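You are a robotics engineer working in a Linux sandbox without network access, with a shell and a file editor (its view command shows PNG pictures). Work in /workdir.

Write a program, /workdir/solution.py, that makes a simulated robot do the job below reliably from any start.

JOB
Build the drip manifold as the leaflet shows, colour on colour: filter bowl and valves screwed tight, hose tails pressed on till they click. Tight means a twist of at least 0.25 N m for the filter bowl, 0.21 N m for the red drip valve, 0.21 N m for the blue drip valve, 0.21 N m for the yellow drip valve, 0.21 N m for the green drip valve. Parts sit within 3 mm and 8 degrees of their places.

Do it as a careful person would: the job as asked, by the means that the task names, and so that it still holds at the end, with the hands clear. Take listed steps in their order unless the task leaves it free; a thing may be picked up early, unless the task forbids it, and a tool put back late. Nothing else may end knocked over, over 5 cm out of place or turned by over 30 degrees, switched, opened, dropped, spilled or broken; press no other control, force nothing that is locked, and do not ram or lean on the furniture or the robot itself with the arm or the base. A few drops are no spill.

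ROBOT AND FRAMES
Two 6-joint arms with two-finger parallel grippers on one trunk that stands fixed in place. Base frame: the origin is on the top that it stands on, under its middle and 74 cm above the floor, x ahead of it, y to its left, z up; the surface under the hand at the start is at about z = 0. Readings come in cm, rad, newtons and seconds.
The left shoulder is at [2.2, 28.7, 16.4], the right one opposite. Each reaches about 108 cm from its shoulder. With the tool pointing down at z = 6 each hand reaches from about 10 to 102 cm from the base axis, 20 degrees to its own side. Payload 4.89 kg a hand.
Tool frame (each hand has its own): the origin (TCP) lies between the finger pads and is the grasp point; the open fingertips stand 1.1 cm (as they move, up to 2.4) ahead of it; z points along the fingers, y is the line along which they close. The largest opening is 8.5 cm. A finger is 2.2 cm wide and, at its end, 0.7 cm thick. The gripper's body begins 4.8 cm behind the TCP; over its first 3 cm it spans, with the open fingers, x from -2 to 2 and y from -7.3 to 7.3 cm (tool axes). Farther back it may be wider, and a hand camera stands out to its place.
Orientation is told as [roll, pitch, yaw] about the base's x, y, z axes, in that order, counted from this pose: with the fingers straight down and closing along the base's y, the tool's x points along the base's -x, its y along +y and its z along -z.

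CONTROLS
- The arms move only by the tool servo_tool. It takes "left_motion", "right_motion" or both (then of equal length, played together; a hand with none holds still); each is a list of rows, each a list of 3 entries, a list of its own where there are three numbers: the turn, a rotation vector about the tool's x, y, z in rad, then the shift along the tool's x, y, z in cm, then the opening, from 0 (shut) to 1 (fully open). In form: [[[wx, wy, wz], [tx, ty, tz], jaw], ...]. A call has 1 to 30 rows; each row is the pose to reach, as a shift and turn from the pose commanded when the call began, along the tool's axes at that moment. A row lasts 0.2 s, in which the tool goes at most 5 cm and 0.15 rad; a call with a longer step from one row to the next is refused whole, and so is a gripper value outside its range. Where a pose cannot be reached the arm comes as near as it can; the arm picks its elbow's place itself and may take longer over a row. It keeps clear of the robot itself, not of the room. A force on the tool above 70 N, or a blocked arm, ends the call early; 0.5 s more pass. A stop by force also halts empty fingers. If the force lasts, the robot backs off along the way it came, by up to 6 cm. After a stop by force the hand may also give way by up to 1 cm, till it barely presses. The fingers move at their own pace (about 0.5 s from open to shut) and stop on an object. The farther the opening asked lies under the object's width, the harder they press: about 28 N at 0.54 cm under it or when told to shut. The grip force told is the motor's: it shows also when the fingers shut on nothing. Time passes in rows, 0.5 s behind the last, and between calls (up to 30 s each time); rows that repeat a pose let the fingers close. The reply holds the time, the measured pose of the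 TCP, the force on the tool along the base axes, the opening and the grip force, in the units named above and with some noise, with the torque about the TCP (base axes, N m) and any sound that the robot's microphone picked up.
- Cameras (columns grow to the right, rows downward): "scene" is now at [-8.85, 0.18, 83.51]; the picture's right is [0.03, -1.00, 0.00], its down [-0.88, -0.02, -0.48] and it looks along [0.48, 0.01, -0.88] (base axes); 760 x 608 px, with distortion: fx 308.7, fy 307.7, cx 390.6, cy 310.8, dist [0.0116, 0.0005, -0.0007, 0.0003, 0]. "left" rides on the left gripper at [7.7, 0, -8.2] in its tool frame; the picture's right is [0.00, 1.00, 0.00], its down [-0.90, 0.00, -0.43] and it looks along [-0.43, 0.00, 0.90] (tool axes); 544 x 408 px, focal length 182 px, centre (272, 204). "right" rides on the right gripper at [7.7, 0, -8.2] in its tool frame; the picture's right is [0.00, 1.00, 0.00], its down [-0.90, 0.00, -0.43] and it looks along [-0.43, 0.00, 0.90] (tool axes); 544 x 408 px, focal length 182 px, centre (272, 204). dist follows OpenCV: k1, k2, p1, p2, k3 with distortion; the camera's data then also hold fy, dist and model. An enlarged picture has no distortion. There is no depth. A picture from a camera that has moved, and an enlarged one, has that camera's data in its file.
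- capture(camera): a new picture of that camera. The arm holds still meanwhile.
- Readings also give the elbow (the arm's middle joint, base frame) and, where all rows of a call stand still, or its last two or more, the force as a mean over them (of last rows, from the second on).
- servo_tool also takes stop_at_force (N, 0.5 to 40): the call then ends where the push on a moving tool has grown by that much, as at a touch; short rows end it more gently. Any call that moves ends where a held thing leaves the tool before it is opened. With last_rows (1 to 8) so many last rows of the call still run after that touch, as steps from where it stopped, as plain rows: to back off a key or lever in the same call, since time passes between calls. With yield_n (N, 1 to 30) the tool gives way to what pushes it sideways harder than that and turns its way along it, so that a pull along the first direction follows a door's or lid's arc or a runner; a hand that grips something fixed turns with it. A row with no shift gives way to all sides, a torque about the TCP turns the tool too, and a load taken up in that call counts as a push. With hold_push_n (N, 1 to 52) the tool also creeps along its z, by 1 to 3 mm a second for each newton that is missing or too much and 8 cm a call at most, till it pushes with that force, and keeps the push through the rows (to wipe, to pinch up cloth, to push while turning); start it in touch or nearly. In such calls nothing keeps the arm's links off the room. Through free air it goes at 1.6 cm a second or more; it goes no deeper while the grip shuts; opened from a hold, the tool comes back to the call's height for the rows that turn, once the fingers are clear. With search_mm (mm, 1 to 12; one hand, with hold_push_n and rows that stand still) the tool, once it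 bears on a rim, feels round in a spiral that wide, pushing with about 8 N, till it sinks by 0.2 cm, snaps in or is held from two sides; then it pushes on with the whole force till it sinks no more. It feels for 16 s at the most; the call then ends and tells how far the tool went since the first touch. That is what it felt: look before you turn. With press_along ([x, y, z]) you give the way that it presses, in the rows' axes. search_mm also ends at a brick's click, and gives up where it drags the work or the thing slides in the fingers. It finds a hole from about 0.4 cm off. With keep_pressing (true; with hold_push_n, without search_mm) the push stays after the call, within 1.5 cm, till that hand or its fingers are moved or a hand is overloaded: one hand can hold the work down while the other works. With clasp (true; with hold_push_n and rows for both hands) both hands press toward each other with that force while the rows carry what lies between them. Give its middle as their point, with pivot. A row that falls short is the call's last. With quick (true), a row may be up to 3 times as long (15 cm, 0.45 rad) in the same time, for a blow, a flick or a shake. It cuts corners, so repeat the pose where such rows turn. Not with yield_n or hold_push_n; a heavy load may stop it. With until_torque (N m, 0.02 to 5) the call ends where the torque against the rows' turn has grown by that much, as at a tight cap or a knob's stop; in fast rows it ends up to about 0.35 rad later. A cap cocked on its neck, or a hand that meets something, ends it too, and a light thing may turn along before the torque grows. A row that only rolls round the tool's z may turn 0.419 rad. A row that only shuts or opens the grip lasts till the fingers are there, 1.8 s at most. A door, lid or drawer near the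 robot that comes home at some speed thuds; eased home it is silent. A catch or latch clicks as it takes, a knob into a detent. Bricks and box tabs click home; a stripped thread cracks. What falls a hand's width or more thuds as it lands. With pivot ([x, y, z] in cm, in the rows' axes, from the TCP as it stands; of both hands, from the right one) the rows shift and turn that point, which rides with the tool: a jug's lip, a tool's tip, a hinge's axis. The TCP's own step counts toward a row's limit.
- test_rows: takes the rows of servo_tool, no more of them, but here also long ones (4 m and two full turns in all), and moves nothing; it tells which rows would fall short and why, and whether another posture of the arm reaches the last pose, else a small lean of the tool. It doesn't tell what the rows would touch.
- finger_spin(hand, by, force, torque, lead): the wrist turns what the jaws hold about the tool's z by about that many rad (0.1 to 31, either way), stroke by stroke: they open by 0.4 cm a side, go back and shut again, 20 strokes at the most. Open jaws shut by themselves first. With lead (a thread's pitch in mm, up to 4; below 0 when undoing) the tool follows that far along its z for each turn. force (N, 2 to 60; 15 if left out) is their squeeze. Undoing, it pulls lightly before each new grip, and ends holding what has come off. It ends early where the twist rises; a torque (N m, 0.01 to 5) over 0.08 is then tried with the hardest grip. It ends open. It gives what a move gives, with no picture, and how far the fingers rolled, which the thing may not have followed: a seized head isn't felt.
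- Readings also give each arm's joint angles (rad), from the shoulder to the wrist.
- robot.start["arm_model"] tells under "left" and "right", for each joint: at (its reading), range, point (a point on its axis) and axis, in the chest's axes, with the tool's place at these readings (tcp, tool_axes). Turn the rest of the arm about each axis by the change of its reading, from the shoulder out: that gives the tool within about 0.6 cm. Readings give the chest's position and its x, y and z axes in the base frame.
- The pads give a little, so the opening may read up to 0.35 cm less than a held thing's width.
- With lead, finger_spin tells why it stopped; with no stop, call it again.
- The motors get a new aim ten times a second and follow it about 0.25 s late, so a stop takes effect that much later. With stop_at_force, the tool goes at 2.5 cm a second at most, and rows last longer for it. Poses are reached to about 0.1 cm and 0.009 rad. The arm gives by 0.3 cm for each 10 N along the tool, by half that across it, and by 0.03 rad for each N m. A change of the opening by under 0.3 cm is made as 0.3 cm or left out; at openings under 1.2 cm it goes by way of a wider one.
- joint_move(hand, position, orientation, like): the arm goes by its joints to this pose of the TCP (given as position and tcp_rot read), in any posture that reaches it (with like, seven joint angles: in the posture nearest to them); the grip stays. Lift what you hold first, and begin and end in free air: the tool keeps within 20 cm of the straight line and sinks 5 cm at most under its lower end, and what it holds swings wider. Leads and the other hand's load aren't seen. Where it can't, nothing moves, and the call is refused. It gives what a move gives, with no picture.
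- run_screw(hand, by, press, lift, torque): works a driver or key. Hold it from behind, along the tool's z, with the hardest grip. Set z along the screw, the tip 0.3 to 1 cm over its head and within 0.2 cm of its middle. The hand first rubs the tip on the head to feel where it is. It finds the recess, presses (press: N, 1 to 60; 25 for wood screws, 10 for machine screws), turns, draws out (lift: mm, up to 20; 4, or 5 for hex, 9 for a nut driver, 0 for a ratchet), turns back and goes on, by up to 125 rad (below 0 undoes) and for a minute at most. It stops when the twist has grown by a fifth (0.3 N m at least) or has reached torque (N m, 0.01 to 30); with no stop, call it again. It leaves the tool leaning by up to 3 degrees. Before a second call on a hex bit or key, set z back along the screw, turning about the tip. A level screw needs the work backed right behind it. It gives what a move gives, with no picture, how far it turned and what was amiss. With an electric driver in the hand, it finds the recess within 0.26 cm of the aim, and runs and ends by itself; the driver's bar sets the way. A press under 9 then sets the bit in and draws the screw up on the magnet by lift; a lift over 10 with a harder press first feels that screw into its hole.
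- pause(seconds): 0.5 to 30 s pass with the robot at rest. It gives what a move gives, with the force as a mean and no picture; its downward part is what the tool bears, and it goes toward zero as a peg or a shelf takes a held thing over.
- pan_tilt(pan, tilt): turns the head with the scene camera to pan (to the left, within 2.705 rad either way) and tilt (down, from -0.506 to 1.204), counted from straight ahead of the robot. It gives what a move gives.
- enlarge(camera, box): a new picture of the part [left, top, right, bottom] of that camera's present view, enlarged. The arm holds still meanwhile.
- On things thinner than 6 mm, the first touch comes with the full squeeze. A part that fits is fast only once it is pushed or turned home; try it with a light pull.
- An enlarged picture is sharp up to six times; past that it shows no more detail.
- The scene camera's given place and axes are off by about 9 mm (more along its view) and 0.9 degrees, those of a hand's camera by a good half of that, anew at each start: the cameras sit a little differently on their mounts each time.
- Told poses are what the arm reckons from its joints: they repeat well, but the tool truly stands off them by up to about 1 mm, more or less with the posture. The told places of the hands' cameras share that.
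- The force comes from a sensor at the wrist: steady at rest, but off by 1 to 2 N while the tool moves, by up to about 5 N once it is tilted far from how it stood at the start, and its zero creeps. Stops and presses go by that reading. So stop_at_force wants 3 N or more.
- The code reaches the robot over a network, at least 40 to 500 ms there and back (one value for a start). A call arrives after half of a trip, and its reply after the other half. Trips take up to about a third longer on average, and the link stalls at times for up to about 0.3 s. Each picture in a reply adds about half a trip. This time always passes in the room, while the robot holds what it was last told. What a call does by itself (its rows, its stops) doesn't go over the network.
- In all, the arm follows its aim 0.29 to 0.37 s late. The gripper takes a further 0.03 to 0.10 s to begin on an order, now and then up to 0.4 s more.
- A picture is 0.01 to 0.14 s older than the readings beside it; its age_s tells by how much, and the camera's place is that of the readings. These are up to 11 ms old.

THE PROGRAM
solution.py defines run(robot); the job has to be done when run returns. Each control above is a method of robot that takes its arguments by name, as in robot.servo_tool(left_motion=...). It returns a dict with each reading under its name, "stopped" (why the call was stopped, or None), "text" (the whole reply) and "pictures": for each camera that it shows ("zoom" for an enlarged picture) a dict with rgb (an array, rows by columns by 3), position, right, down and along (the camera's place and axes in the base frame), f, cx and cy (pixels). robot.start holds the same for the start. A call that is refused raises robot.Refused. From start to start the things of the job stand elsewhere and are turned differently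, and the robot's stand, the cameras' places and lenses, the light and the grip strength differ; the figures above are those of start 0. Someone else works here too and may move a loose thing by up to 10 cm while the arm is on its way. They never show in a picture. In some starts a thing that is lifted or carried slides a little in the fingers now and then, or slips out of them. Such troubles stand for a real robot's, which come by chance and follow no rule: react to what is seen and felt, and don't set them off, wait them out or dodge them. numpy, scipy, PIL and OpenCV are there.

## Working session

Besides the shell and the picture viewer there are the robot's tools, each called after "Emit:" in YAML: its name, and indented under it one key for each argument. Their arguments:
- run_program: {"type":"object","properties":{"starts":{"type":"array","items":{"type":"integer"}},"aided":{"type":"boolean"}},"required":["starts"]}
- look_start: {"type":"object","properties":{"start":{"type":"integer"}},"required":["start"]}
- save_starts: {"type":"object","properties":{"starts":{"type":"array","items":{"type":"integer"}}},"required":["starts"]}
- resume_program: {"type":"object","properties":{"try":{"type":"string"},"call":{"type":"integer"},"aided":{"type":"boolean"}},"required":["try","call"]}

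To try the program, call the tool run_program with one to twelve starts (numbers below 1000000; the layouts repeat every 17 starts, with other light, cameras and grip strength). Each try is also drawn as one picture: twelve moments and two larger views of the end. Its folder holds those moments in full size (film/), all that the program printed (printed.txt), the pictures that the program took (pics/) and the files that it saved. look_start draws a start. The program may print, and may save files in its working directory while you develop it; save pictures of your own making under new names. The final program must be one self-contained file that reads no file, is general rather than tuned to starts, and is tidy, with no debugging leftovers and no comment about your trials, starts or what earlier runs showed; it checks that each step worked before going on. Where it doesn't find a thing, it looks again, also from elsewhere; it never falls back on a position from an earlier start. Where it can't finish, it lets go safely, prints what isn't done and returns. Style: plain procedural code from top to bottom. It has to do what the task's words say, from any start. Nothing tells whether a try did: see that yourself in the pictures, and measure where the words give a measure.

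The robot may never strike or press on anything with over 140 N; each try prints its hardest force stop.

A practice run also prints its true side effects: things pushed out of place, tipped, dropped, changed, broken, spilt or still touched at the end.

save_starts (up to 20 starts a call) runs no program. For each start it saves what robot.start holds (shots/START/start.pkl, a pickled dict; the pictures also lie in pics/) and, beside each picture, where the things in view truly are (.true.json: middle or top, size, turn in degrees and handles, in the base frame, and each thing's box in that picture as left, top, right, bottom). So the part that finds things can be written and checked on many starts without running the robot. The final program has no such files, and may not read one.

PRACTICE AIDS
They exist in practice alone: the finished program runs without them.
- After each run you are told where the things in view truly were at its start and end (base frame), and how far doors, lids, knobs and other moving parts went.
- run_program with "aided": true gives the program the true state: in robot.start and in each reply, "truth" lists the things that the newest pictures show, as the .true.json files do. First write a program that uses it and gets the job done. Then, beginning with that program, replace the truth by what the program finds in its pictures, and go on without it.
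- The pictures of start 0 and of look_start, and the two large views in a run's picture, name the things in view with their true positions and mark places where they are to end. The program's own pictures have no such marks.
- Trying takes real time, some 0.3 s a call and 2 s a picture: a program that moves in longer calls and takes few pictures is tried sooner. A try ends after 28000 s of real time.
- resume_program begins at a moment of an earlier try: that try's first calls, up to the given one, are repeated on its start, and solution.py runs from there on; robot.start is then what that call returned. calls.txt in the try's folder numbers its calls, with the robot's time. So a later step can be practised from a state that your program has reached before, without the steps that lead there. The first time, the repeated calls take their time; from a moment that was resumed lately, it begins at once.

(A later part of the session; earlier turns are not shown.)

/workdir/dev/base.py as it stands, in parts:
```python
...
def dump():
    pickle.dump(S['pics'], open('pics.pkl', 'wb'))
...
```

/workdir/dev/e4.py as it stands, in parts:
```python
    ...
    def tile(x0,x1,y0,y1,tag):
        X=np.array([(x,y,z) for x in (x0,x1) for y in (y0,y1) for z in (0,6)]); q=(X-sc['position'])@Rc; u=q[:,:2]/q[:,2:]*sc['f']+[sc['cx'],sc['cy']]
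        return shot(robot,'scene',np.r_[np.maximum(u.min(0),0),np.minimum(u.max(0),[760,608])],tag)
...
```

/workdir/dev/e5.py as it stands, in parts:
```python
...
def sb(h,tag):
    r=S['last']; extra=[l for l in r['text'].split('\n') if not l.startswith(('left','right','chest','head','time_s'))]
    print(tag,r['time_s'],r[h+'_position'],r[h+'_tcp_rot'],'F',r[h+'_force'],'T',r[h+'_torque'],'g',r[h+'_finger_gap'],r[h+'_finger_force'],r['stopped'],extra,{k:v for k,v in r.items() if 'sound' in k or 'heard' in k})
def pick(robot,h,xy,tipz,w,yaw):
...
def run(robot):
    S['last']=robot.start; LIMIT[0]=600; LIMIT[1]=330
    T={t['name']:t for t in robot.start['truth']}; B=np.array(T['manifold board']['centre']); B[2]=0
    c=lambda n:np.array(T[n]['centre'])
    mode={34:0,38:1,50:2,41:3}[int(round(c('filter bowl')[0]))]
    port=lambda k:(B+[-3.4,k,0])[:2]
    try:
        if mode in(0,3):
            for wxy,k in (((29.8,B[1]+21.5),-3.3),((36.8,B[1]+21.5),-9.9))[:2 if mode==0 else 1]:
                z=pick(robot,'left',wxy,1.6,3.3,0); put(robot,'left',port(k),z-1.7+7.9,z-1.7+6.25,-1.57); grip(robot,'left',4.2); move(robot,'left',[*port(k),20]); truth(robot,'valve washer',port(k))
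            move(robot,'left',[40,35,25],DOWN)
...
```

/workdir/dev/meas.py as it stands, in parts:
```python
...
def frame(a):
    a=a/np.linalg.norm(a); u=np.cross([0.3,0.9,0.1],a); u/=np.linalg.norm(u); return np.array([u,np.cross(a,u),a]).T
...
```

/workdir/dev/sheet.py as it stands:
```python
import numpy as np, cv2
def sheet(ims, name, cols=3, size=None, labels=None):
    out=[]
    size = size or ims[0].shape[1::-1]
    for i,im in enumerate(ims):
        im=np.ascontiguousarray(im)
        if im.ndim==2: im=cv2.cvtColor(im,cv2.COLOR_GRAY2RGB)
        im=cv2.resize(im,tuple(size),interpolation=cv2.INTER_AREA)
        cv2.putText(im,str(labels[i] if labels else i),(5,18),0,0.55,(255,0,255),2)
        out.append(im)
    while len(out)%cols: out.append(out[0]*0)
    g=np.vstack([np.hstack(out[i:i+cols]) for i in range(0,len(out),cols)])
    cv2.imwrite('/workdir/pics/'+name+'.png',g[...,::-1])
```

View /workdir/pics/a.png

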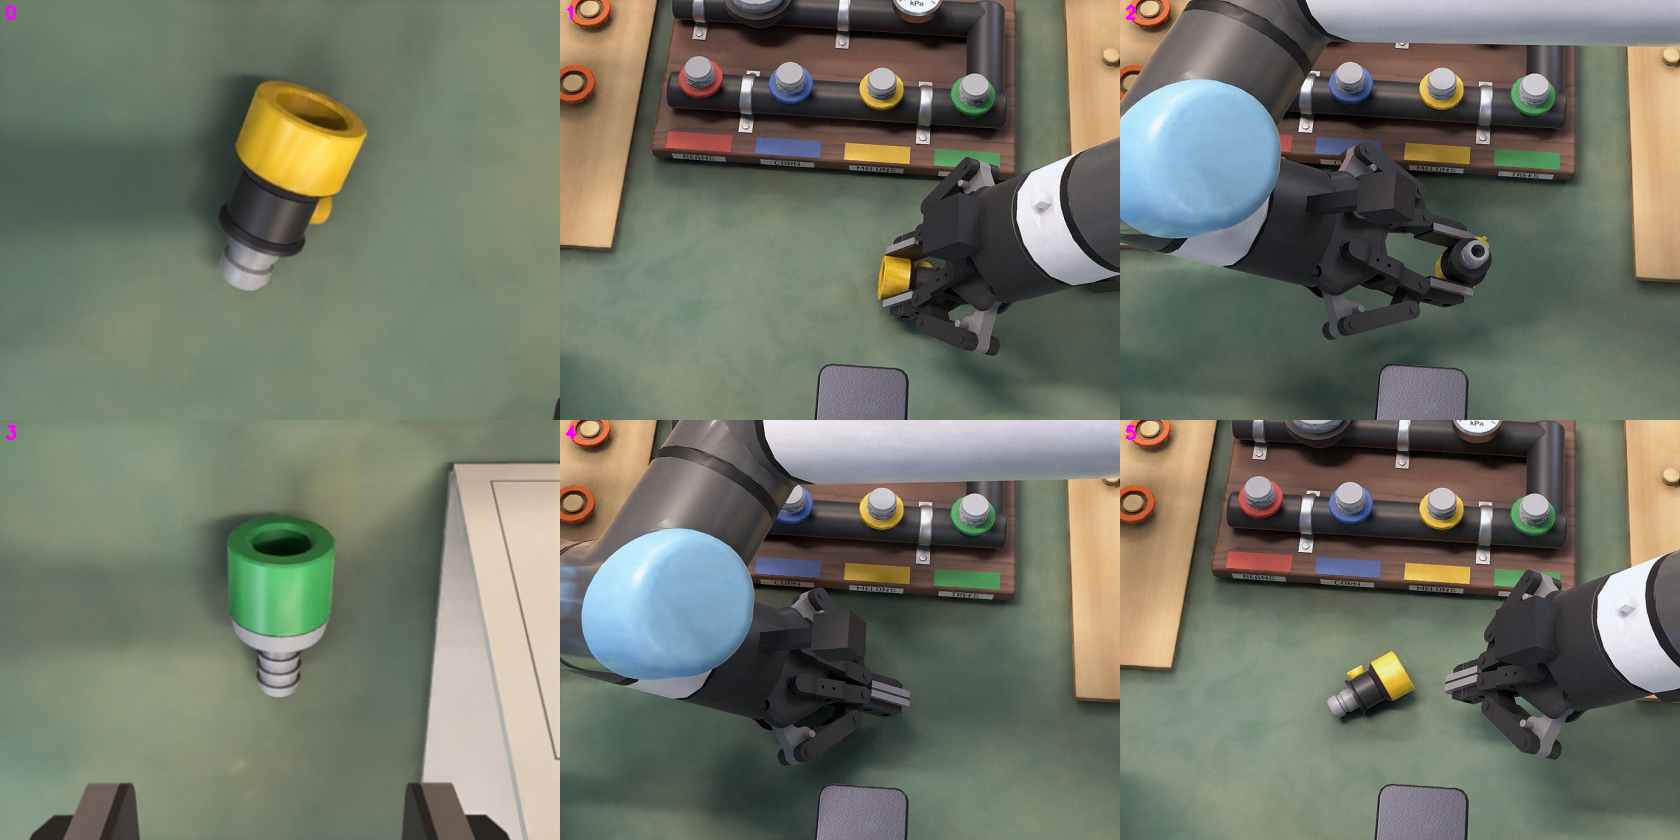

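View /workdir/runs/008_start4/film.png

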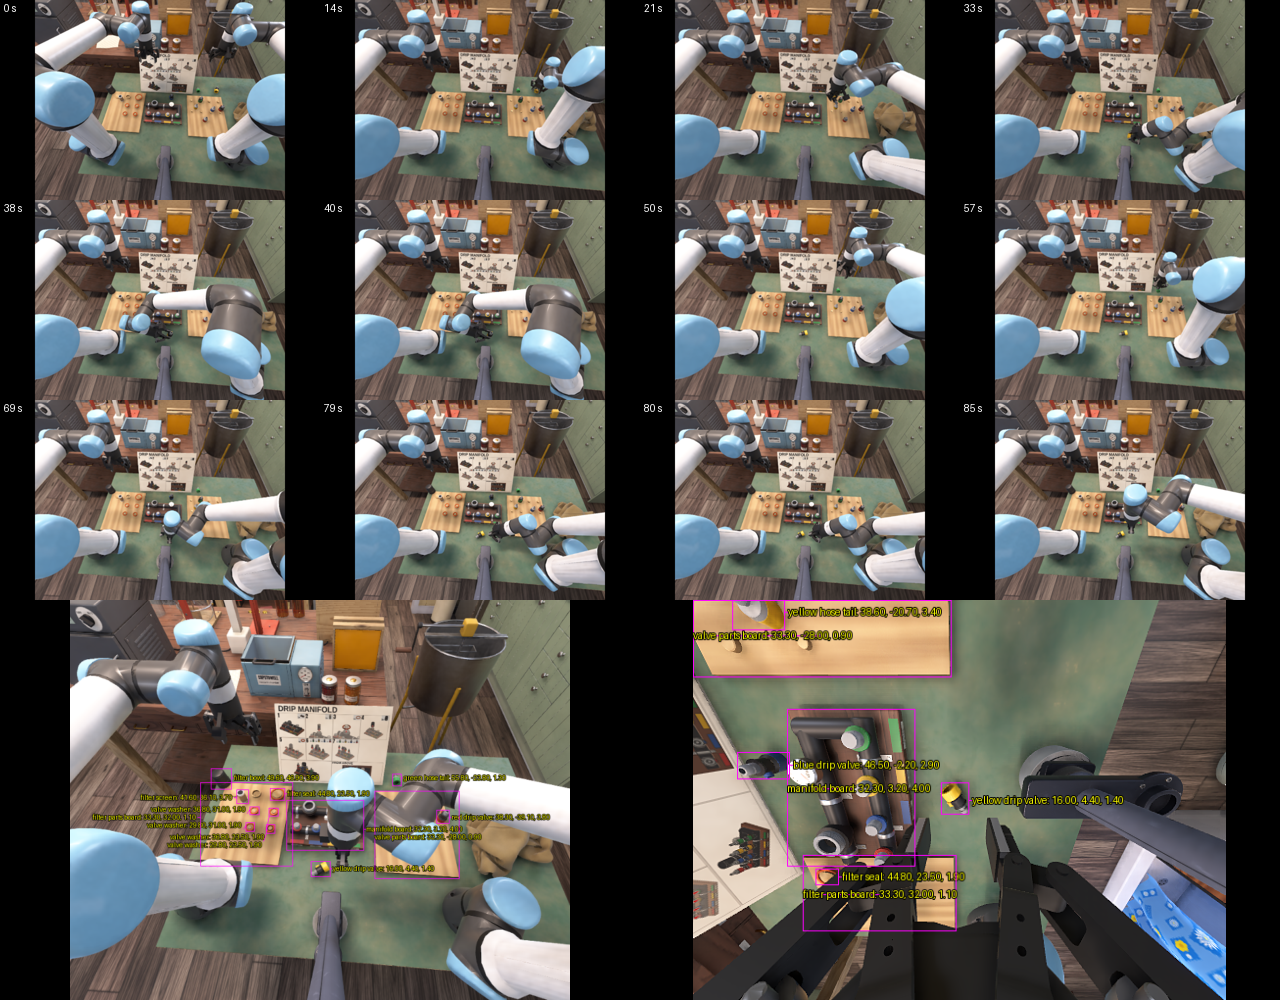

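```bash
cd /workdir
mkdir -p src && cat > src/a_shapes.py <<'E'
"""Builds the drip manifold: screen, seal, bowl, washers, valves, hose tails.

Lengths are in cm, angles in rad. Every part is a solid of revolution whose pose is
found by fitting its outline and its colours to the pictures of the hand cameras.
"""
import cv2
import numpy as np
from scipy.spatial.transform import Rotation

# ---------------------------------------------------------------- geometry

UP = np.array([0.0, 0.0, 1.0])
DOWN = np.diag([-1.0, 1.0, -1.0])
COLOURS = ("green", "yellow", "blue", "red")


def turn(vector):
    return Rotation.from_rotvec(vector).as_matrix()


def unit(vector):
    return vector / (np.linalg.norm(vector, axis=-1, keepdims=True) + 1e-12)


def angle_between(a, b):
    return float(np.arccos(np.clip(a @ b, -1, 1)))


def swing(a, b):
    """Rotation vector of the shortest turn from direction a to direction b."""
    return unit(np.cross(a, b) + [1e-9, 0, 0]) * angle_between(a, b)


def grid(xs, ys, zs):
    return np.stack(np.meshgrid(xs, ys, zs, indexing="ij"), -1).reshape(-1, 3).astype(float)


def span(low, high, step):
    return np.linspace(low, high, int(np.ceil((high - low) / step)) + 1)


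def circle(radius, z, count):
    angles = np.arange(count) * 2 * np.pi / count
    return np.c_[radius * np.cos(angles), radius * np.sin(angles), np.full(count, z)]


def lathe(*corners):
    """Solid of revolution from its section: (radius, height, paint up to the next corner)."""
    profile = np.array([c[:2] for c in corners], float)
    paints = [c[2] for c in corners]
    sides = np.roll(profile, -1, 0) - profile
    lengths = np.hypot(*sides.T)
    normals = np.c_[sides[:, 1], -sides[:, 0]] / lengths[:, None]
    points, facing, areas, point_paints = [], [], [], []
    for corner, side, length, normal, paint in zip(profile, sides, lengths, normals, paints):
        rings = int(np.ceil(length / 0.5))
        for share in (np.arange(rings) + 0.5) / rings:
            radius, z = corner + share * side
            count = max(4, int(14 * radius))
            points.append(circle(radius, z, count))
            facing.append(circle(normal[0], normal[1], count))
            areas += [2 * np.pi * radius * length / rings / count] * count
            point_paints += [paint] * count
    section = np.zeros((1000, 400), np.uint8)
    cv2.fillPoly(section, [np.int32(np.round(100 * profile + [0, 100]))], 1)
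    return dict(profile=profile, paints=paints, sides=sides, lengths=lengths, normals=normals,
                points=np.vstack(points), facing=np.vstack(facing), areas=np.array(areas),
                point_paints=np.array(point_paints), radius=profile[:, 0].max(),
                height=profile[:, 1].max(), section=cv2.erode(section, np.ones((3, 3), np.uint8)))


# The paint "own" stands for the colour of the part; "" is a face of no certain look.
SHAPES = {
    "screen": lathe((1.04, 0, "white"), (1.3, 0, "white"), (1.4, 0.1, "white"), (1.4, 0.65, "white"),
                    (1.32, 0.65, "mesh"), (1.32, 4.95, "white"), (1.4, 4.95, "white"),
                    (1.4, 5.5, "white"), (1.3, 5.6, "white"), (1.04, 5.6, "")),
    "seal": lathe((2.23, 0, "own"), (2.79, 0, "own"), (2.79, 0.35, "own"), (2.23, 0.35, "own")),
    "bowl": lathe((2.2, 0, "black"), (2.72, 0, "black"), (2.72, 2.18, "black"), (2.57, 2.3, "black"),
                  (2.56, 5.67, "black"), (2.42, 6.32, "black"), (1.5, 6.8, "black"), (0, 6.8, ""),
                  (0, 6.3, "black"), (2.2, 5.7, "black")),
    "washer": lathe((1.1, 0, "own"), (1.65, 0, "own"), (1.65, 0.36, "own"), (1.1, 0.36, "own")),
    "valve": lathe((1.13, 0, "own"), (1.6, 0, "own"), (1.6, 1.8, "black"), (1.2, 2.22, "black"),
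                   (1.19, 3.77, "black"), (1.35, 3.84, "black"), (1.35, 4.01, "black"),
                   (0.8, 4.01, "grey"), (0.8, 5.56, "grey"), (0.65, 5.8, "grey"), (0.44, 5.8, ""),
                   (0.44, 1.6, ""), (1.13, 1.6, "")),
    "tail": lathe((0.85, 0, "own"), (1.44, 0, "own"), (1.44, 2.15, "grey"), (1.29, 2.77, "grey"),
                  (0.57, 3.17, "grey"), (0.57, 5.0, "grey"), (0.39, 5.0, ""), (0.39, 2.2, ""),
                  (0.85, 2.2, "")),
    "port": lathe((0, 5.8, ""), (1.6, 5.8, ""), (1.6, 6.24, "own"), (1.05, 6.24, "grey"),
                  (1.05, 7.53, "grey"), (0.91, 7.88, "grey"), (0, 7.88, "")),
    "head": lathe((1.43, 5.5, ""), (2.7, 5.5, ""), (2.7, 6.2, ""), (2.1, 6.2, "grey"),
                  (2.1, 7.52, "grey"), (2.05, 7.64, "grey"), (1.55, 7.64, "grey"), (1.43, 7.49, "")),
    "gauge": lathe((0, 7.22, ""), (1.72, 7.22, ""), (1.72, 7.23, "white"), (0, 7.23, "")),
}
E
python dev/m1.py 2>&1 | grep -A1 "'bx'"; cat > dev/t0.py <<'E'
import sys; sys.path.insert(0,'dev')
import pickle,numpy as np
from sheet import sheet
P=pickle.load(open('runs/007_start23/pics.pkl','rb'))
I=[p for p in P if p['tag'] in('green drip valve','blue hose tail','survey','tile')]
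sheet([p['rgb'] for p in I],'a',3,(620,465))
for p in P:
    for t in p['truth']:
        if 'leaf' in t['name']: print(t)
E
python dev/t0.py | sort -u
```

```text
{'bx': 32.3, 'by': 2.038, 'byaw': -0.001, 'px': -3.386, 'py': 6.603, 'pz': 7.859, 'pr': 0.919, 'pr2': 1.051, 'pc': 0.366, 'cz': 6.242, 'cr': 1.59, 'ct': 0.541, 'hx': 4.61, 'hy': 6.599, 'hz': 7.643, 'hr': 2.104, 'hr2': 2.11, 'hi': 1.425, 'hi2': 1.541, 'hs': 6.159, 'hR': 2.693, 'gx': 4.608, 'gy': -5.503, 'gz': 7.23, 'gr': 1.72, 'qz': 2.12, 'qx0': -7.807, 'qx1': -6.375, 'qw': 2.415}
[[ 0.01  -0.136  0.548 -0.552  0.171 -0.477]
{'name': 'manifold leaflet', 'centre': [61.7, 11.2, 13.3], 'size': [42.0, 19.3, 26.5], 'yaw': -91.0, 'tilt': 0, 'foot_top_z': [0.0, 26.5]}
```

View /workdir/pics/a.png

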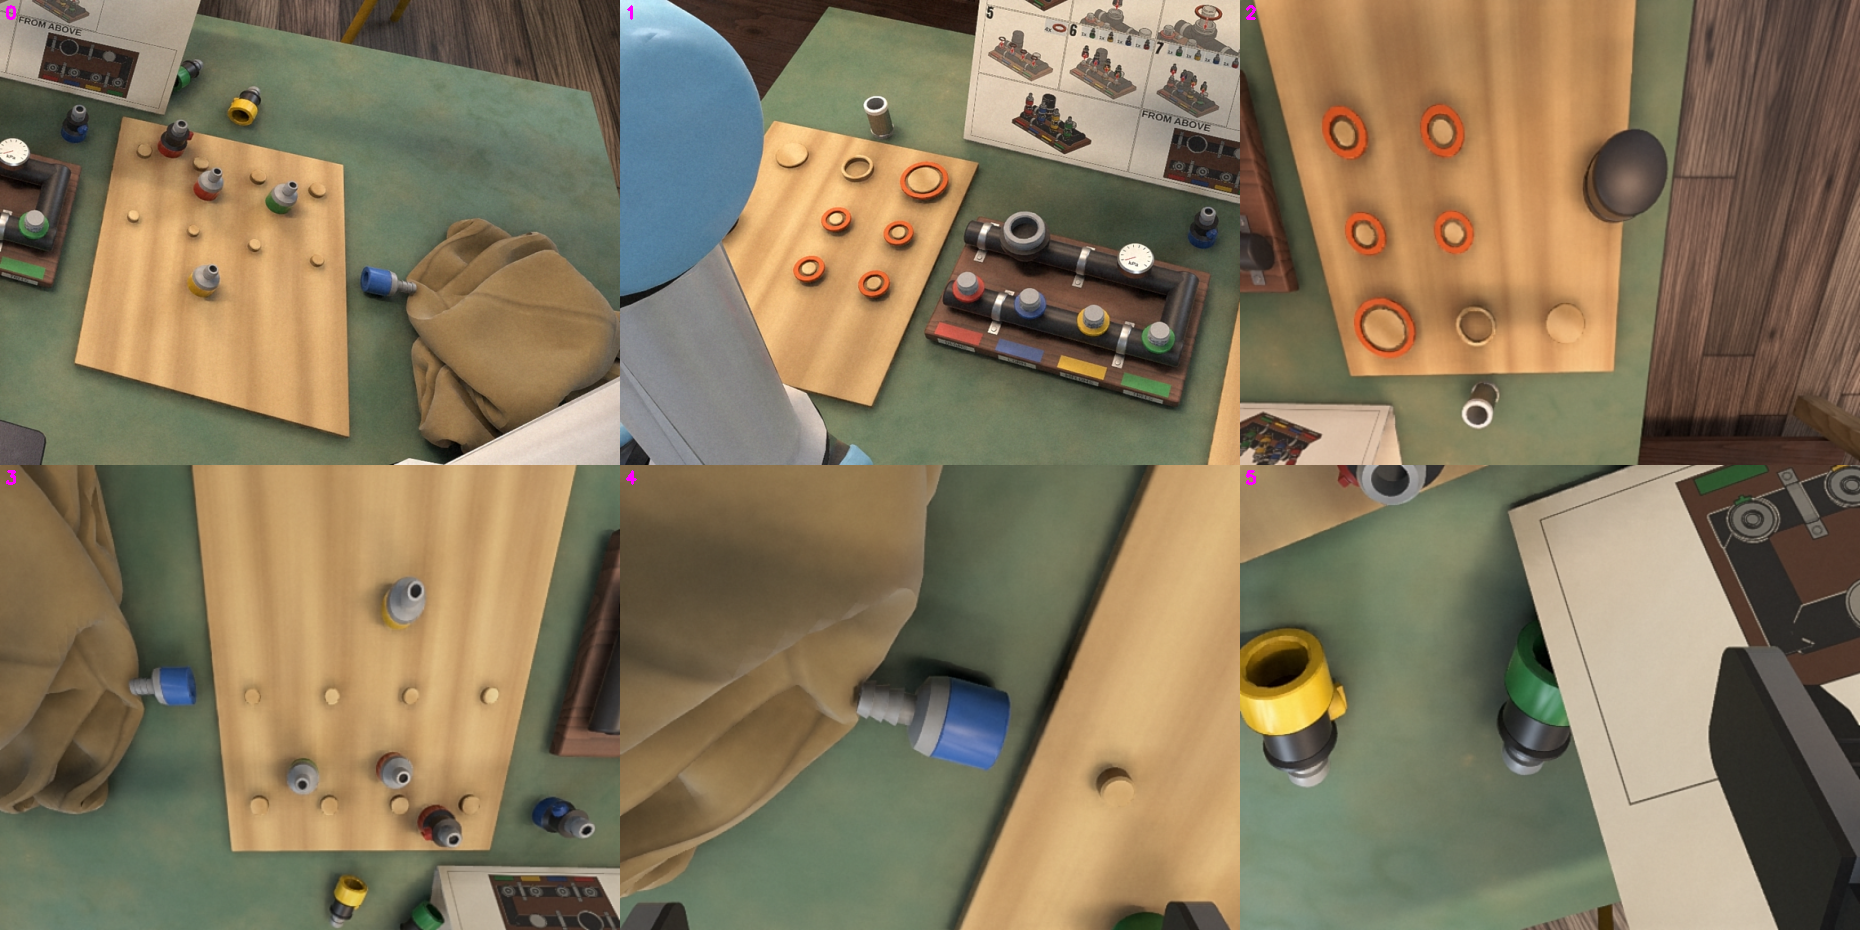

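```bash
cd /workdir && cat >> src/a_shapes.py <<'E'

# The board, in its own frame: the origin is on the table under its middle.
BOARD_HALF = (8.0, 13.5)
BOARD_TOP = 2.12
PORTS = [np.array([-3.39, y, 0.0]) for y in (-9.9, -3.3, 3.3, 9.9)]
HEAD = np.array([4.61, 6.6, 0.0])
GAUGE = np.array([4.61, -5.5, 0.0])
PATCH_X, PATCH_HALF = (-7.8, -6.38), 2.41
# The leaflet, in its own frame: the origin is the middle of its lower edge.
LEAFLET_HALF, LEAFLET_DEPTH = 21.0, 19.3
LEAFLET_RISE = np.array([13.5, 0.0, 26.5])


def solid(kind, colour, origin, axes):
    return dict(kind=kind, colour=colour, origin=np.array(origin, float), axes=axes)


def to_world(thing, points):
    return thing["origin"] + np.asarray(points) @ thing["axes"].T


def to_local(thing, points):
    return (np.asarray(points) - thing["origin"]) @ thing["axes"]


def middle(part):
    return to_world(part, UP * SHAPES[part["kind"]]["height"] / 2)


def moved(thing, shift, rotation=np.zeros(3), pivot=np.zeros(3)):
    matrix = turn(rotation)
    return dict(thing, origin=pivot + shift + matrix @ (thing["origin"] - pivot), axes=matrix @ thing["axes"])


def inside(part, points):
    """Which points lie in the material of the part."""
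    local = to_local(part, points)
    rows = np.clip(np.round(100 * local[..., 2] + 100), 0, 999).astype(int)
    columns = np.clip(np.round(100 * np.hypot(local[..., 0], local[..., 1])), 0, 399).astype(int)
    return SHAPES[part["kind"]]["section"][rows, columns] > 0


def hidden(points, eye, parts):
    """Which points the parts hide from the eye."""
    steps = 0.1 + 0.06 * np.arange(36) + 0.006 * np.arange(36) ** 2
    rays = points[:, None] + unit(eye - points)[:, None] * steps[:, None]
    covered = np.zeros(len(points), bool)
    for part in parts:
        covered |= inside(part, rays).any(1)
    return covered


def outline(part, eye):
    """Points and tangents of the part's edges as the eye sees them."""
    shape = SHAPES[part["kind"]]
    local_eye = to_local(part, eye)
    distance, bearing = np.hypot(*local_eye[:2]) + 1e-9, np.arctan2(local_eye[1], local_eye[0])
    points, tangents = [np.zeros((0, 3))], [np.zeros((0, 3))]
    for i, (radius, z) in enumerate(shape["profile"]):
        paints, side, normal = [shape["paints"][i - 1], shape["paints"][i]], shape["sides"][i], shape["normals"][i]
        if radius > 0 and any(paints):
            ring = circle(1, 0, int(24 * radius))
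            sight = np.c_[ring @ local_eye - radius, np.full(len(ring), local_eye[2] - z)]
            facing = sight @ shape["normals"][[i - 1, i]].T / np.linalg.norm(local_eye)
            rim = (facing.prod(1) < 0) & (shape["normals"][i - 1] @ side < 0)
            seam = (facing * shape["lengths"][[i - 1, i]] > 0.07).all(1) & (paints[0] != paints[1])
            points.append(ring[rim | seam] * radius + z * UP)
            tangents.append(np.cross(UP, ring[rim | seam]))
        if paints[1] and normal[0] > 0.01:
            cosine = (normal @ (radius, z) - normal[1] * local_eye[2]) / (normal[0] * distance)
            count = int(shape["lengths"][i] / 0.25) if abs(cosine) < 1 else 0
            for sign in (-1, 1) if count else ():
                angle = bearing + sign * np.arccos(cosine)
                plane = np.array([[np.cos(angle), np.sin(angle), 0], UP])
                points.append(((radius, z) + np.outer((np.arange(count) + 0.5) / count, side)) @ plane)
                tangents.append(np.tile(unit(side) @ plane, (count, 1)))
    points, tangents = to_world(part, np.vstack(points)), np.vstack(tangents) @ part["axes"].T
    seen = ~hidden(points, eye, [part])
    return points[seen], tangents[seen]


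def surface(part, eye):
    """Points, paints and apparent areas of the part's faces as the eye sees them."""
    shape = SHAPES[part["kind"]]
    points = to_world(part, shape["points"])
    cosines = (shape["facing"] @ part["axes"].T * unit(eye - points)).sum(1)
    seen = np.flatnonzero((cosines > 0.1) & (shape["point_paints"] != ""))
    seen = seen[~hidden(points[seen], eye, [part])]
    paints = np.where(shape["point_paints"] == "own", str(part["colour"]), shape["point_paints"])
    return points[seen], paints[seen], (shape["areas"] * cosines)[seen]


def polyline(thing, corners, step):
    """Points and tangents along straight edges given in the thing's frame."""
    corners = to_world(thing, corners)
    points, tangents = [], []
    for a, b in zip(corners[:-1], corners[1:]):
        count = int(np.linalg.norm(b - a) / step)
        points += [a + (b - a) * (k + 0.5) / count for k in range(count)]
        tangents += [unit(b - a)] * count
    return np.array(points), np.array(tangents)


def fittings(board):
    """The ports, the filter head and the gauge of the board."""
    places = [("port", colour, port) for colour, port in zip(board["colours"], PORTS)]
    places += [("head", None, HEAD), ("gauge", None, GAUGE)]
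    return [solid(kind, colour, to_world(board, place), board["axes"]) for kind, colour, place in places]


def mounted_parts(board):
    return [solid(kind, colour, to_world(board, place), board["axes"]) for kind, colour, place in board["mounted"]]


def board_outline(board, eye):
    solids = fittings(board) + mounted_parts(board)
    pieces = [outline(one, eye) for one in solids]
    for port in PORTS:
        corners = [(PATCH_X[i], port[1] + j * PATCH_HALF, BOARD_TOP)
                   for i, j in ((0, -1), (0, 1), (1, 1), (1, -1), (0, -1))]
        pieces.append(polyline(board, corners, 0.45))
    points, tangents = (np.vstack(column) for column in zip(*pieces))
    seen = ~hidden(points, eye, solids)
    return points[seen], tangents[seen]


def leaflet_outline(leaflet, eye):
    side = np.array([0, LEAFLET_HALF, 0])
    return polyline(leaflet, [side + 0.6 * LEAFLET_RISE, side, -side, -side + 0.6 * LEAFLET_RISE], 0.5)


E
cat > src/b_edges.py <<'E'
# ---------------------------------------------------------------- pictures

def make_view(picture, fix):
    """A picture with its camera; fix is the camera's shift and turn on its mount."""
    view = dict(told_axes=np.array([picture["right"], picture["down"], picture["along"]]).T,
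                told_eye=np.array(picture["position"], float), f=picture["f"],
                centre=np.array([picture["cx"], picture["cy"]]) - 0.5,
                rgb=cv2.GaussianBlur(np.asarray(picture["rgb"], np.float32), (0, 0), 0.8))
    view["paint"] = paint_maps(view["rgb"])
    return corrected(view, fix)


def corrected(view, fix):
    return dict(view, eye=view["told_eye"] + view["told_axes"] @ fix[:3], axes=view["told_axes"] @ turn(fix[3:]))


def project(view, points):
    local = (points - view["eye"]) @ view["axes"]
    return view["f"] * local[..., :2] / np.maximum(local[..., 2:], 0.1) + view["centre"]


def sight_lines(view, pixels):
    return unit(np.c_[(pixels - view["centre"]) / view["f"], np.ones(len(pixels))] @ view["axes"].T)


def in_picture(view, points):
    pixels = project(view, points)
    return ((pixels > 2) & (pixels < np.array(view["rgb"].shape[1::-1]) - 3)).all(-1)


def sample(image, pixels, border=cv2.BORDER_CONSTANT):
    """The image's values at a list or a table of pixels."""
    table = np.clip(pixels, -9999, 9999).astype(np.float32).reshape(len(pixels), -1, 2)
    values = cv2.remap(image, table, None, cv2.INTER_LINEAR, borderMode=border)
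    return values.reshape(pixels.shape[:-1] + image.shape[2:])


def match_edges(view, points, tangents, reach):
    """Looks across an outline for the picture's edges, up to reach cm away.

    Returns the points in view, the directions in which they are measured, how far each
    lies off its edge and whether an edge was found at all.
    """
    shown = in_picture(view, points)
    points, tangents = points[shown], tangents[shown]
    if not len(points):
        return points, points, np.zeros(0), np.zeros(0, bool)
    normals = unit(np.cross(tangents, points - view["eye"]))
    pixels = project(view, points)
    along = unit(project(view, points + 0.01 * tangents) - pixels)
    across = np.c_[-along[:, 1], along[:, 0]]
    scale = ((project(view, points + 0.01 * normals) - pixels) * across).sum(1) / 0.01
    width = max(2.0, np.round(reach * np.median(np.abs(scale))))
    steps = np.arange(-width - 1, width + 1.1, 0.5)
    lines = pixels[:, None] + across[:, None] * steps[:, None]
    strips = sum(sample(view["rgb"], lines + k * along[:, None], cv2.BORDER_REPLICATE) for k in (-1.5, 0, 1.5)) / 3
    slopes = np.linalg.norm(strips[:, 2:] - strips[:, :-2], axis=2)
    before, here, after = slopes[:, :-2], slopes[:, 1:-1], slopes[:, 2:]
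    peaks = (here >= before) & (here >= after) & (here > 4)
    best = (peaks * np.sqrt(here) * np.exp(-(steps[2:-2] / width) ** 2)).argmax(1)
    before, here, after = (values[np.arange(len(best)), best] for values in (before, here, after))
    offsets = steps[best + 2] + np.clip(0.25 * (before - after) / np.minimum(before - 2 * here + after, -1e-6), -1, 1)
    return points, normals, -offsets / scale, peaks.any(1)


def robust_step(jacobian, errors, tolerance, gone, freedom):
    """The step that lessens the errors, outliers aside, while gone + step keeps near freedom."""
    step, stiffness = np.zeros(len(freedom)), np.asarray(freedom, float) ** -2
    for _ in range(8):
        weights = 0.1 / (tolerance ** 2 + (errors + jacobian @ step) ** 2)
        step = -np.linalg.solve(jacobian.T @ (jacobian * weights[:, None]) + np.diag(stiffness),
                                jacobian.T @ (weights * errors) + gone * stiffness)
    return step


def edge_equations(view, thing, edges_of, reach, pivot):
    """Errors of a thing's outline in a view, and how they change with its shift and turn."""
    points, normals, errors, found = match_edges(view, *edges_of(thing, view["eye"]), reach)
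    return np.c_[normals, np.cross(points - pivot, normals)][found], errors[found]


def fit(thing, edges_of, views, freedom, reaches, pivot, frame=np.eye(3)):
    """Moves a thing till its outline lies on the edges in the views.

    freedom tells how far it may shift along and turn about the axes of the frame.
    """
    gone, basis = np.zeros(6), np.kron(np.eye(2), frame)
    for reach in reaches:
        jacobians, errors = zip(*(edge_equations(view, thing, edges_of, reach, pivot) for view in views))
        step = robust_step(np.vstack(jacobians) @ basis, np.concatenate(errors), reach / 4, gone, freedom)
        thing = moved(thing, frame @ step[:3], frame @ step[3:], pivot)
        gone, pivot = gone + step, pivot + frame @ step[:3]
    return thing


def edge_support(view, points, tangents):
    """The share of an outline that lies on edges of the picture."""
    _, _, errors, found = match_edges(view, points, tangents, 0.2)
    return float((found * np.exp(-0.5 * (errors / 0.08) ** 2)).sum() / max(len(errors), 1))


def calibrate(board, views):
    """Fits the board and the camera's place on its mount to views from several sides."""
    gone, freedom = np.zeros(9), [3, 3, 0.1, 0.6, 0.6, 0.6, 0.012, 0.012, 0.012]
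    for reach in (0.8, 0.8, 0.6, 0.6, 0.4, 0.3, 0.3, 0.2, 0.15, 0.15):
        jacobians, errors = [], []
        for view in views:
            jacobian, error = edge_equations(view, board, board_outline, reach, view["eye"])
            normals, moments = jacobian[:, :3], jacobian[:, 3:]
            about_board = moments + np.cross(view["eye"] - board["origin"], normals)
            jacobians.append(np.c_[normals[:, :2], about_board[:, 2], -normals @ view["axes"], -moments @ view["axes"]])
            errors.append(error)
        step = robust_step(np.vstack(jacobians), np.concatenate(errors), reach / 4, gone, freedom)
        gone += step
        board = moved(board, np.r_[step[:2], 0], step[2] * UP, board["origin"])
        views = [corrected(view, gone[3:]) for view in views]
    return board, gone[3:], min(edge_support(view, *board_outline(board, view["eye"])) for view in views)


E
cat > dev/lib.py <<'E'
import sys,pickle,glob,time; sys.path.insert(0,'/workdir/dev')
from sheet import sheet
paint_maps=lambda rgb:None
for f in sorted(glob.glob('/workdir/src/[a-y]_*.py')): exec(compile(open(f).read(),f,'exec'))
np.set_printoptions(precision=3, suppress=True, linewidth=200)
STARTS=[18,19,21,22,23,25,26,27,29,30,32,33]
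def load(s,run='007'): return pickle.load(open(f'/workdir/runs/{run}_start{s}/pics.pkl','rb'))
def truths(P):
    T={}
    for p in P:
        for t in p['truth'] or []: T[t['name']+(str(t['centre']) if 'washer' in t['name'] else '')]=t
    return list(T.values())
def kc(n):
    k=[k for k in('screen','seal','bowl','washer','drip valve','tail') if k in n]
    if not k: return None,None
    k=k[0].split()[-1]; return k,(n.split()[0] if k in('valve','tail') else {'screen':'white','bowl':'black'}.get(k,'orange'))
def draw(v,X,im=None,col=(0,255,255),k=2):
    if im is None: im=cv2.resize(np.clip(v['rgb'],0,255).astype(np.uint8),None,fx=k,fy=k,interpolation=cv2.INTER_CUBIC)
    for u in (project(v,X)+.5)*k-.5:
        if np.all(np.abs(u)<5000): cv2.circle(im,tuple(int(x) for x in np.round(u*8)),9,col,-1,cv2.LINE_AA,3)
    return im
E
cat > dev/t1.py <<'E'
from lib import *
FIX={}; C={}
for s in STARTS:
    P=load(s); T=truths(P); tb=[t for t in T if t['name']=='manifold board'][0]
    b0=dict(origin=np.r_[tb['centre'][:2],0],axes=turn(UP*np.radians(tb['yaw']+90)),colours=COLOURS,mounted=[])
    for h in('left','right'):
        t0=time.time(); b,fix,q=calibrate(b0,[make_view(p,np.zeros(6)) for p in P if p['tag']=='cal' and p['cam']==h]); FIX[s,h]=fix
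        print(s,h,b['origin']-b0['origin'],fix,round(q,2),round(time.time()-t0,1))
    FIX[s,'board']=b
    for p in P:
        if p['cam']=='scene': continue
        v=make_view(p,FIX[s,p['cam']]); L=fittings(b) if p['tag']=='cal' else []
        for t in T:
            k,c=kc(t['name'])
            if k and t['tilt']<2 and p['tag'] in('survey',t['name']): L.append(solid(k,c,np.array(t['centre'])-UP*SHAPES[k]['height']/2,np.eye(3)))
        for o in L:
            X,pa,ar=surface(o,v['eye']); ok=in_picture(v,X); E=project(v,outline(o,v['eye'])[0]); u=project(v,X)
            ok&=np.linalg.norm(u[:,None]-E,axis=2).min(1)>1.8
            if ok.any():
                for n,c in zip(pa[ok],sample(v['rgb'],u[ok])): C.setdefault(n,[]).append(c)
        if p['tag']=='survey':
            sg=1 if p['cam']=='left' else -1; By=12 if b['origin'][1]>7 else 2
            for n,X in (('tray',grid(span(20,26,1),By+sg*span(20,40,1),[.9])),('table',grid(span(20,50,.3),[By+sg*16],[0])),('board',to_world(b,grid(span(-7,7,.3),[sg*13.2],[2.1])))):
                ok=in_picture(v,X)
                if ok.any(): C.setdefault(n,[]).extend(sample(v['rgb'],project(v,X[ok])))
pickle.dump(FIX,open('dev/fix.pkl','wb')); pickle.dump(C,open('dev/col.pkl','wb'))
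col=dict(red=(255,0,0),green=(0,200,0),blue=(0,0,255),yellow=(220,220,0),orange=(255,128,0),black=(0,0,0),grey=(128,128,128),white=(0,220,255),mesh=(255,0,255),tray=(200,160,110),table=(90,140,110),board=(120,50,50))
im=np.full((800,900,3),255,np.uint8); im2=im.copy()
for i in range(0,360,20): cv2.line(im,(int(i*2.5),0),(int(i*2.5),800),(225,225,225)); cv2.putText(im,str(i-60),(int(i*2.5),790),0,.4,(0,0,0))
for i in range(10):
    for m in(im,im2): cv2.line(m,(0,i*80),(900,i*80),(225,225,225)); cv2.putText(m,str(i/10),(0,i*80+12),0,.4,(0,0,0))
for i in range(0,260,20): cv2.line(im2,(int(i*3.5),0),(int(i*3.5),800),(225,225,225)); cv2.putText(im2,str(i),(int(i*3.5),790),0,.4,(0,0,0))
A=[]
for n,c in C.items():
    c=np.array(c,np.float32); c=c[np.random.permutation(len(c))[:1500]]; H=cv2.cvtColor(c[None],cv2.COLOR_RGB2HSV)[0]; A+=[(n,h) for h in H]
for i in np.random.permutation(len(A)):
    n,h=A[i]; cv2.circle(im,(int((h[0]+60)%360*2.5),int(h[1]*800)),1,col[n],-1); cv2.circle(im2,(int(h[2]*3.5),int(h[1]*800)),1,col[n],-1)
sheet([im,im2],'a',2)
E
cd /workdir && python dev/t1.py
```

```text
18 left [ 0.002 -0.053  0.   ] [-0.062  0.058 -0.081 -0.007  0.004  0.003] 0.92 0.2
18 right [0.05  0.056 0.   ] [ 0.732 -0.25   0.643 -0.005  0.006  0.   ] 0.9 0.2
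19 left [-0.033  0.022  0.   ] [ 0.073 -0.213 -1.303  0.    -0.    -0.   ] 0.88 0.2
19 right [-0.007 -0.075  0.   ] [-0.28  -0.234 -0.355  0.003  0.002  0.002] 0.9 0.2
21 left [ 0.069 -0.018  0.   ] [ 0.327  0.025 -0.226  0.009 -0.008 -0.003] 0.9 0.3
21 right [0.069 0.074 0.   ] [ 0.144 -0.135  0.941 -0.003  0.011  0.004] 0.92 0.2
22 left [0.04  0.043 0.   ] [-0.322  0.164 -0.183 -0.007  0.008  0.003] 0.92 0.2
22 right [-0.001  0.081  0.   ] [ 0.585  0.25   0.215 -0.006  0.009  0.002] 0.91 0.2
23 left [ 0.028 -0.012  0.   ] [0.547 0.367 0.005 0.01  0.003 0.001] 0.9 0.2
23 right [0.035 0.022 0.   ] [ 0.124 -0.457 -0.594  0.003  0.    -0.001] 0.91 0.2
25 left [-0.004  0.046  0.   ] [ 0.397  0.181  0.845  0.004  0.003 -0.   ] 0.93 0.2
25 right [-0.063  0.008  0.   ] [-0.205 -0.019  0.845  0.003  0.003  0.001] 0.92 0.2
26 left [-0.059  0.05   0.   ] [ 0.019 -0.368 -0.882  0.002  0.004  0.003] 0.92 0.2
26 right [-0.065 -0.065  0.   ] [ 0.219  0.001  0.391 -0.001 -0.006 -0.002] 0.92 0.2
27 left [-0.016 -0.031  0.   ] [ 0.193 -0.615  0.301 -0.002 -0.    -0.   ] 0.9 0.2
27 right [ 0.064 -0.03   0.   ] [-0.371  0.244 -0.538  0.    -0.006 -0.001] 0.88 0.2
29 left [0.042 0.084 0.   ] [ 0.21  -0.064  0.556  0.005  0.    -0.   ] 0.9 0.2
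29 right [-0.062  0.092  0.   ] [ 0.098  0.123 -1.05   0.001 -0.006 -0.004] 0.91 0.2
30 left [-0.007  0.017  0.   ] [-0.333 -0.245  0.048 -0.009 -0.001  0.001] 0.93 0.2
30 right [-0.054 -0.065  0.   ] [-0.305  0.192 -0.197  0.005 -0.005  0.   ] 0.91 0.2
32 left [-0.028 -0.059  0.   ] [-0.135 -0.153  0.088 -0.006 -0.004 -0.001] 0.92 0.2
32 right [ 0.155 -0.039  0.   ] [-0.365  0.214  0.327  0.011 -0.008 -0.003] 0.89 0.2
33 left [-0.008 -0.009  0.   ] [-0.041  0.03   0.191  0.004  0.005 -0.001] 0.88 0.2
33 right [0.035 0.092 0.   ] [-0.289  0.248  0.159 -0.008 -0.001 -0.003] 0.91 0.2
```

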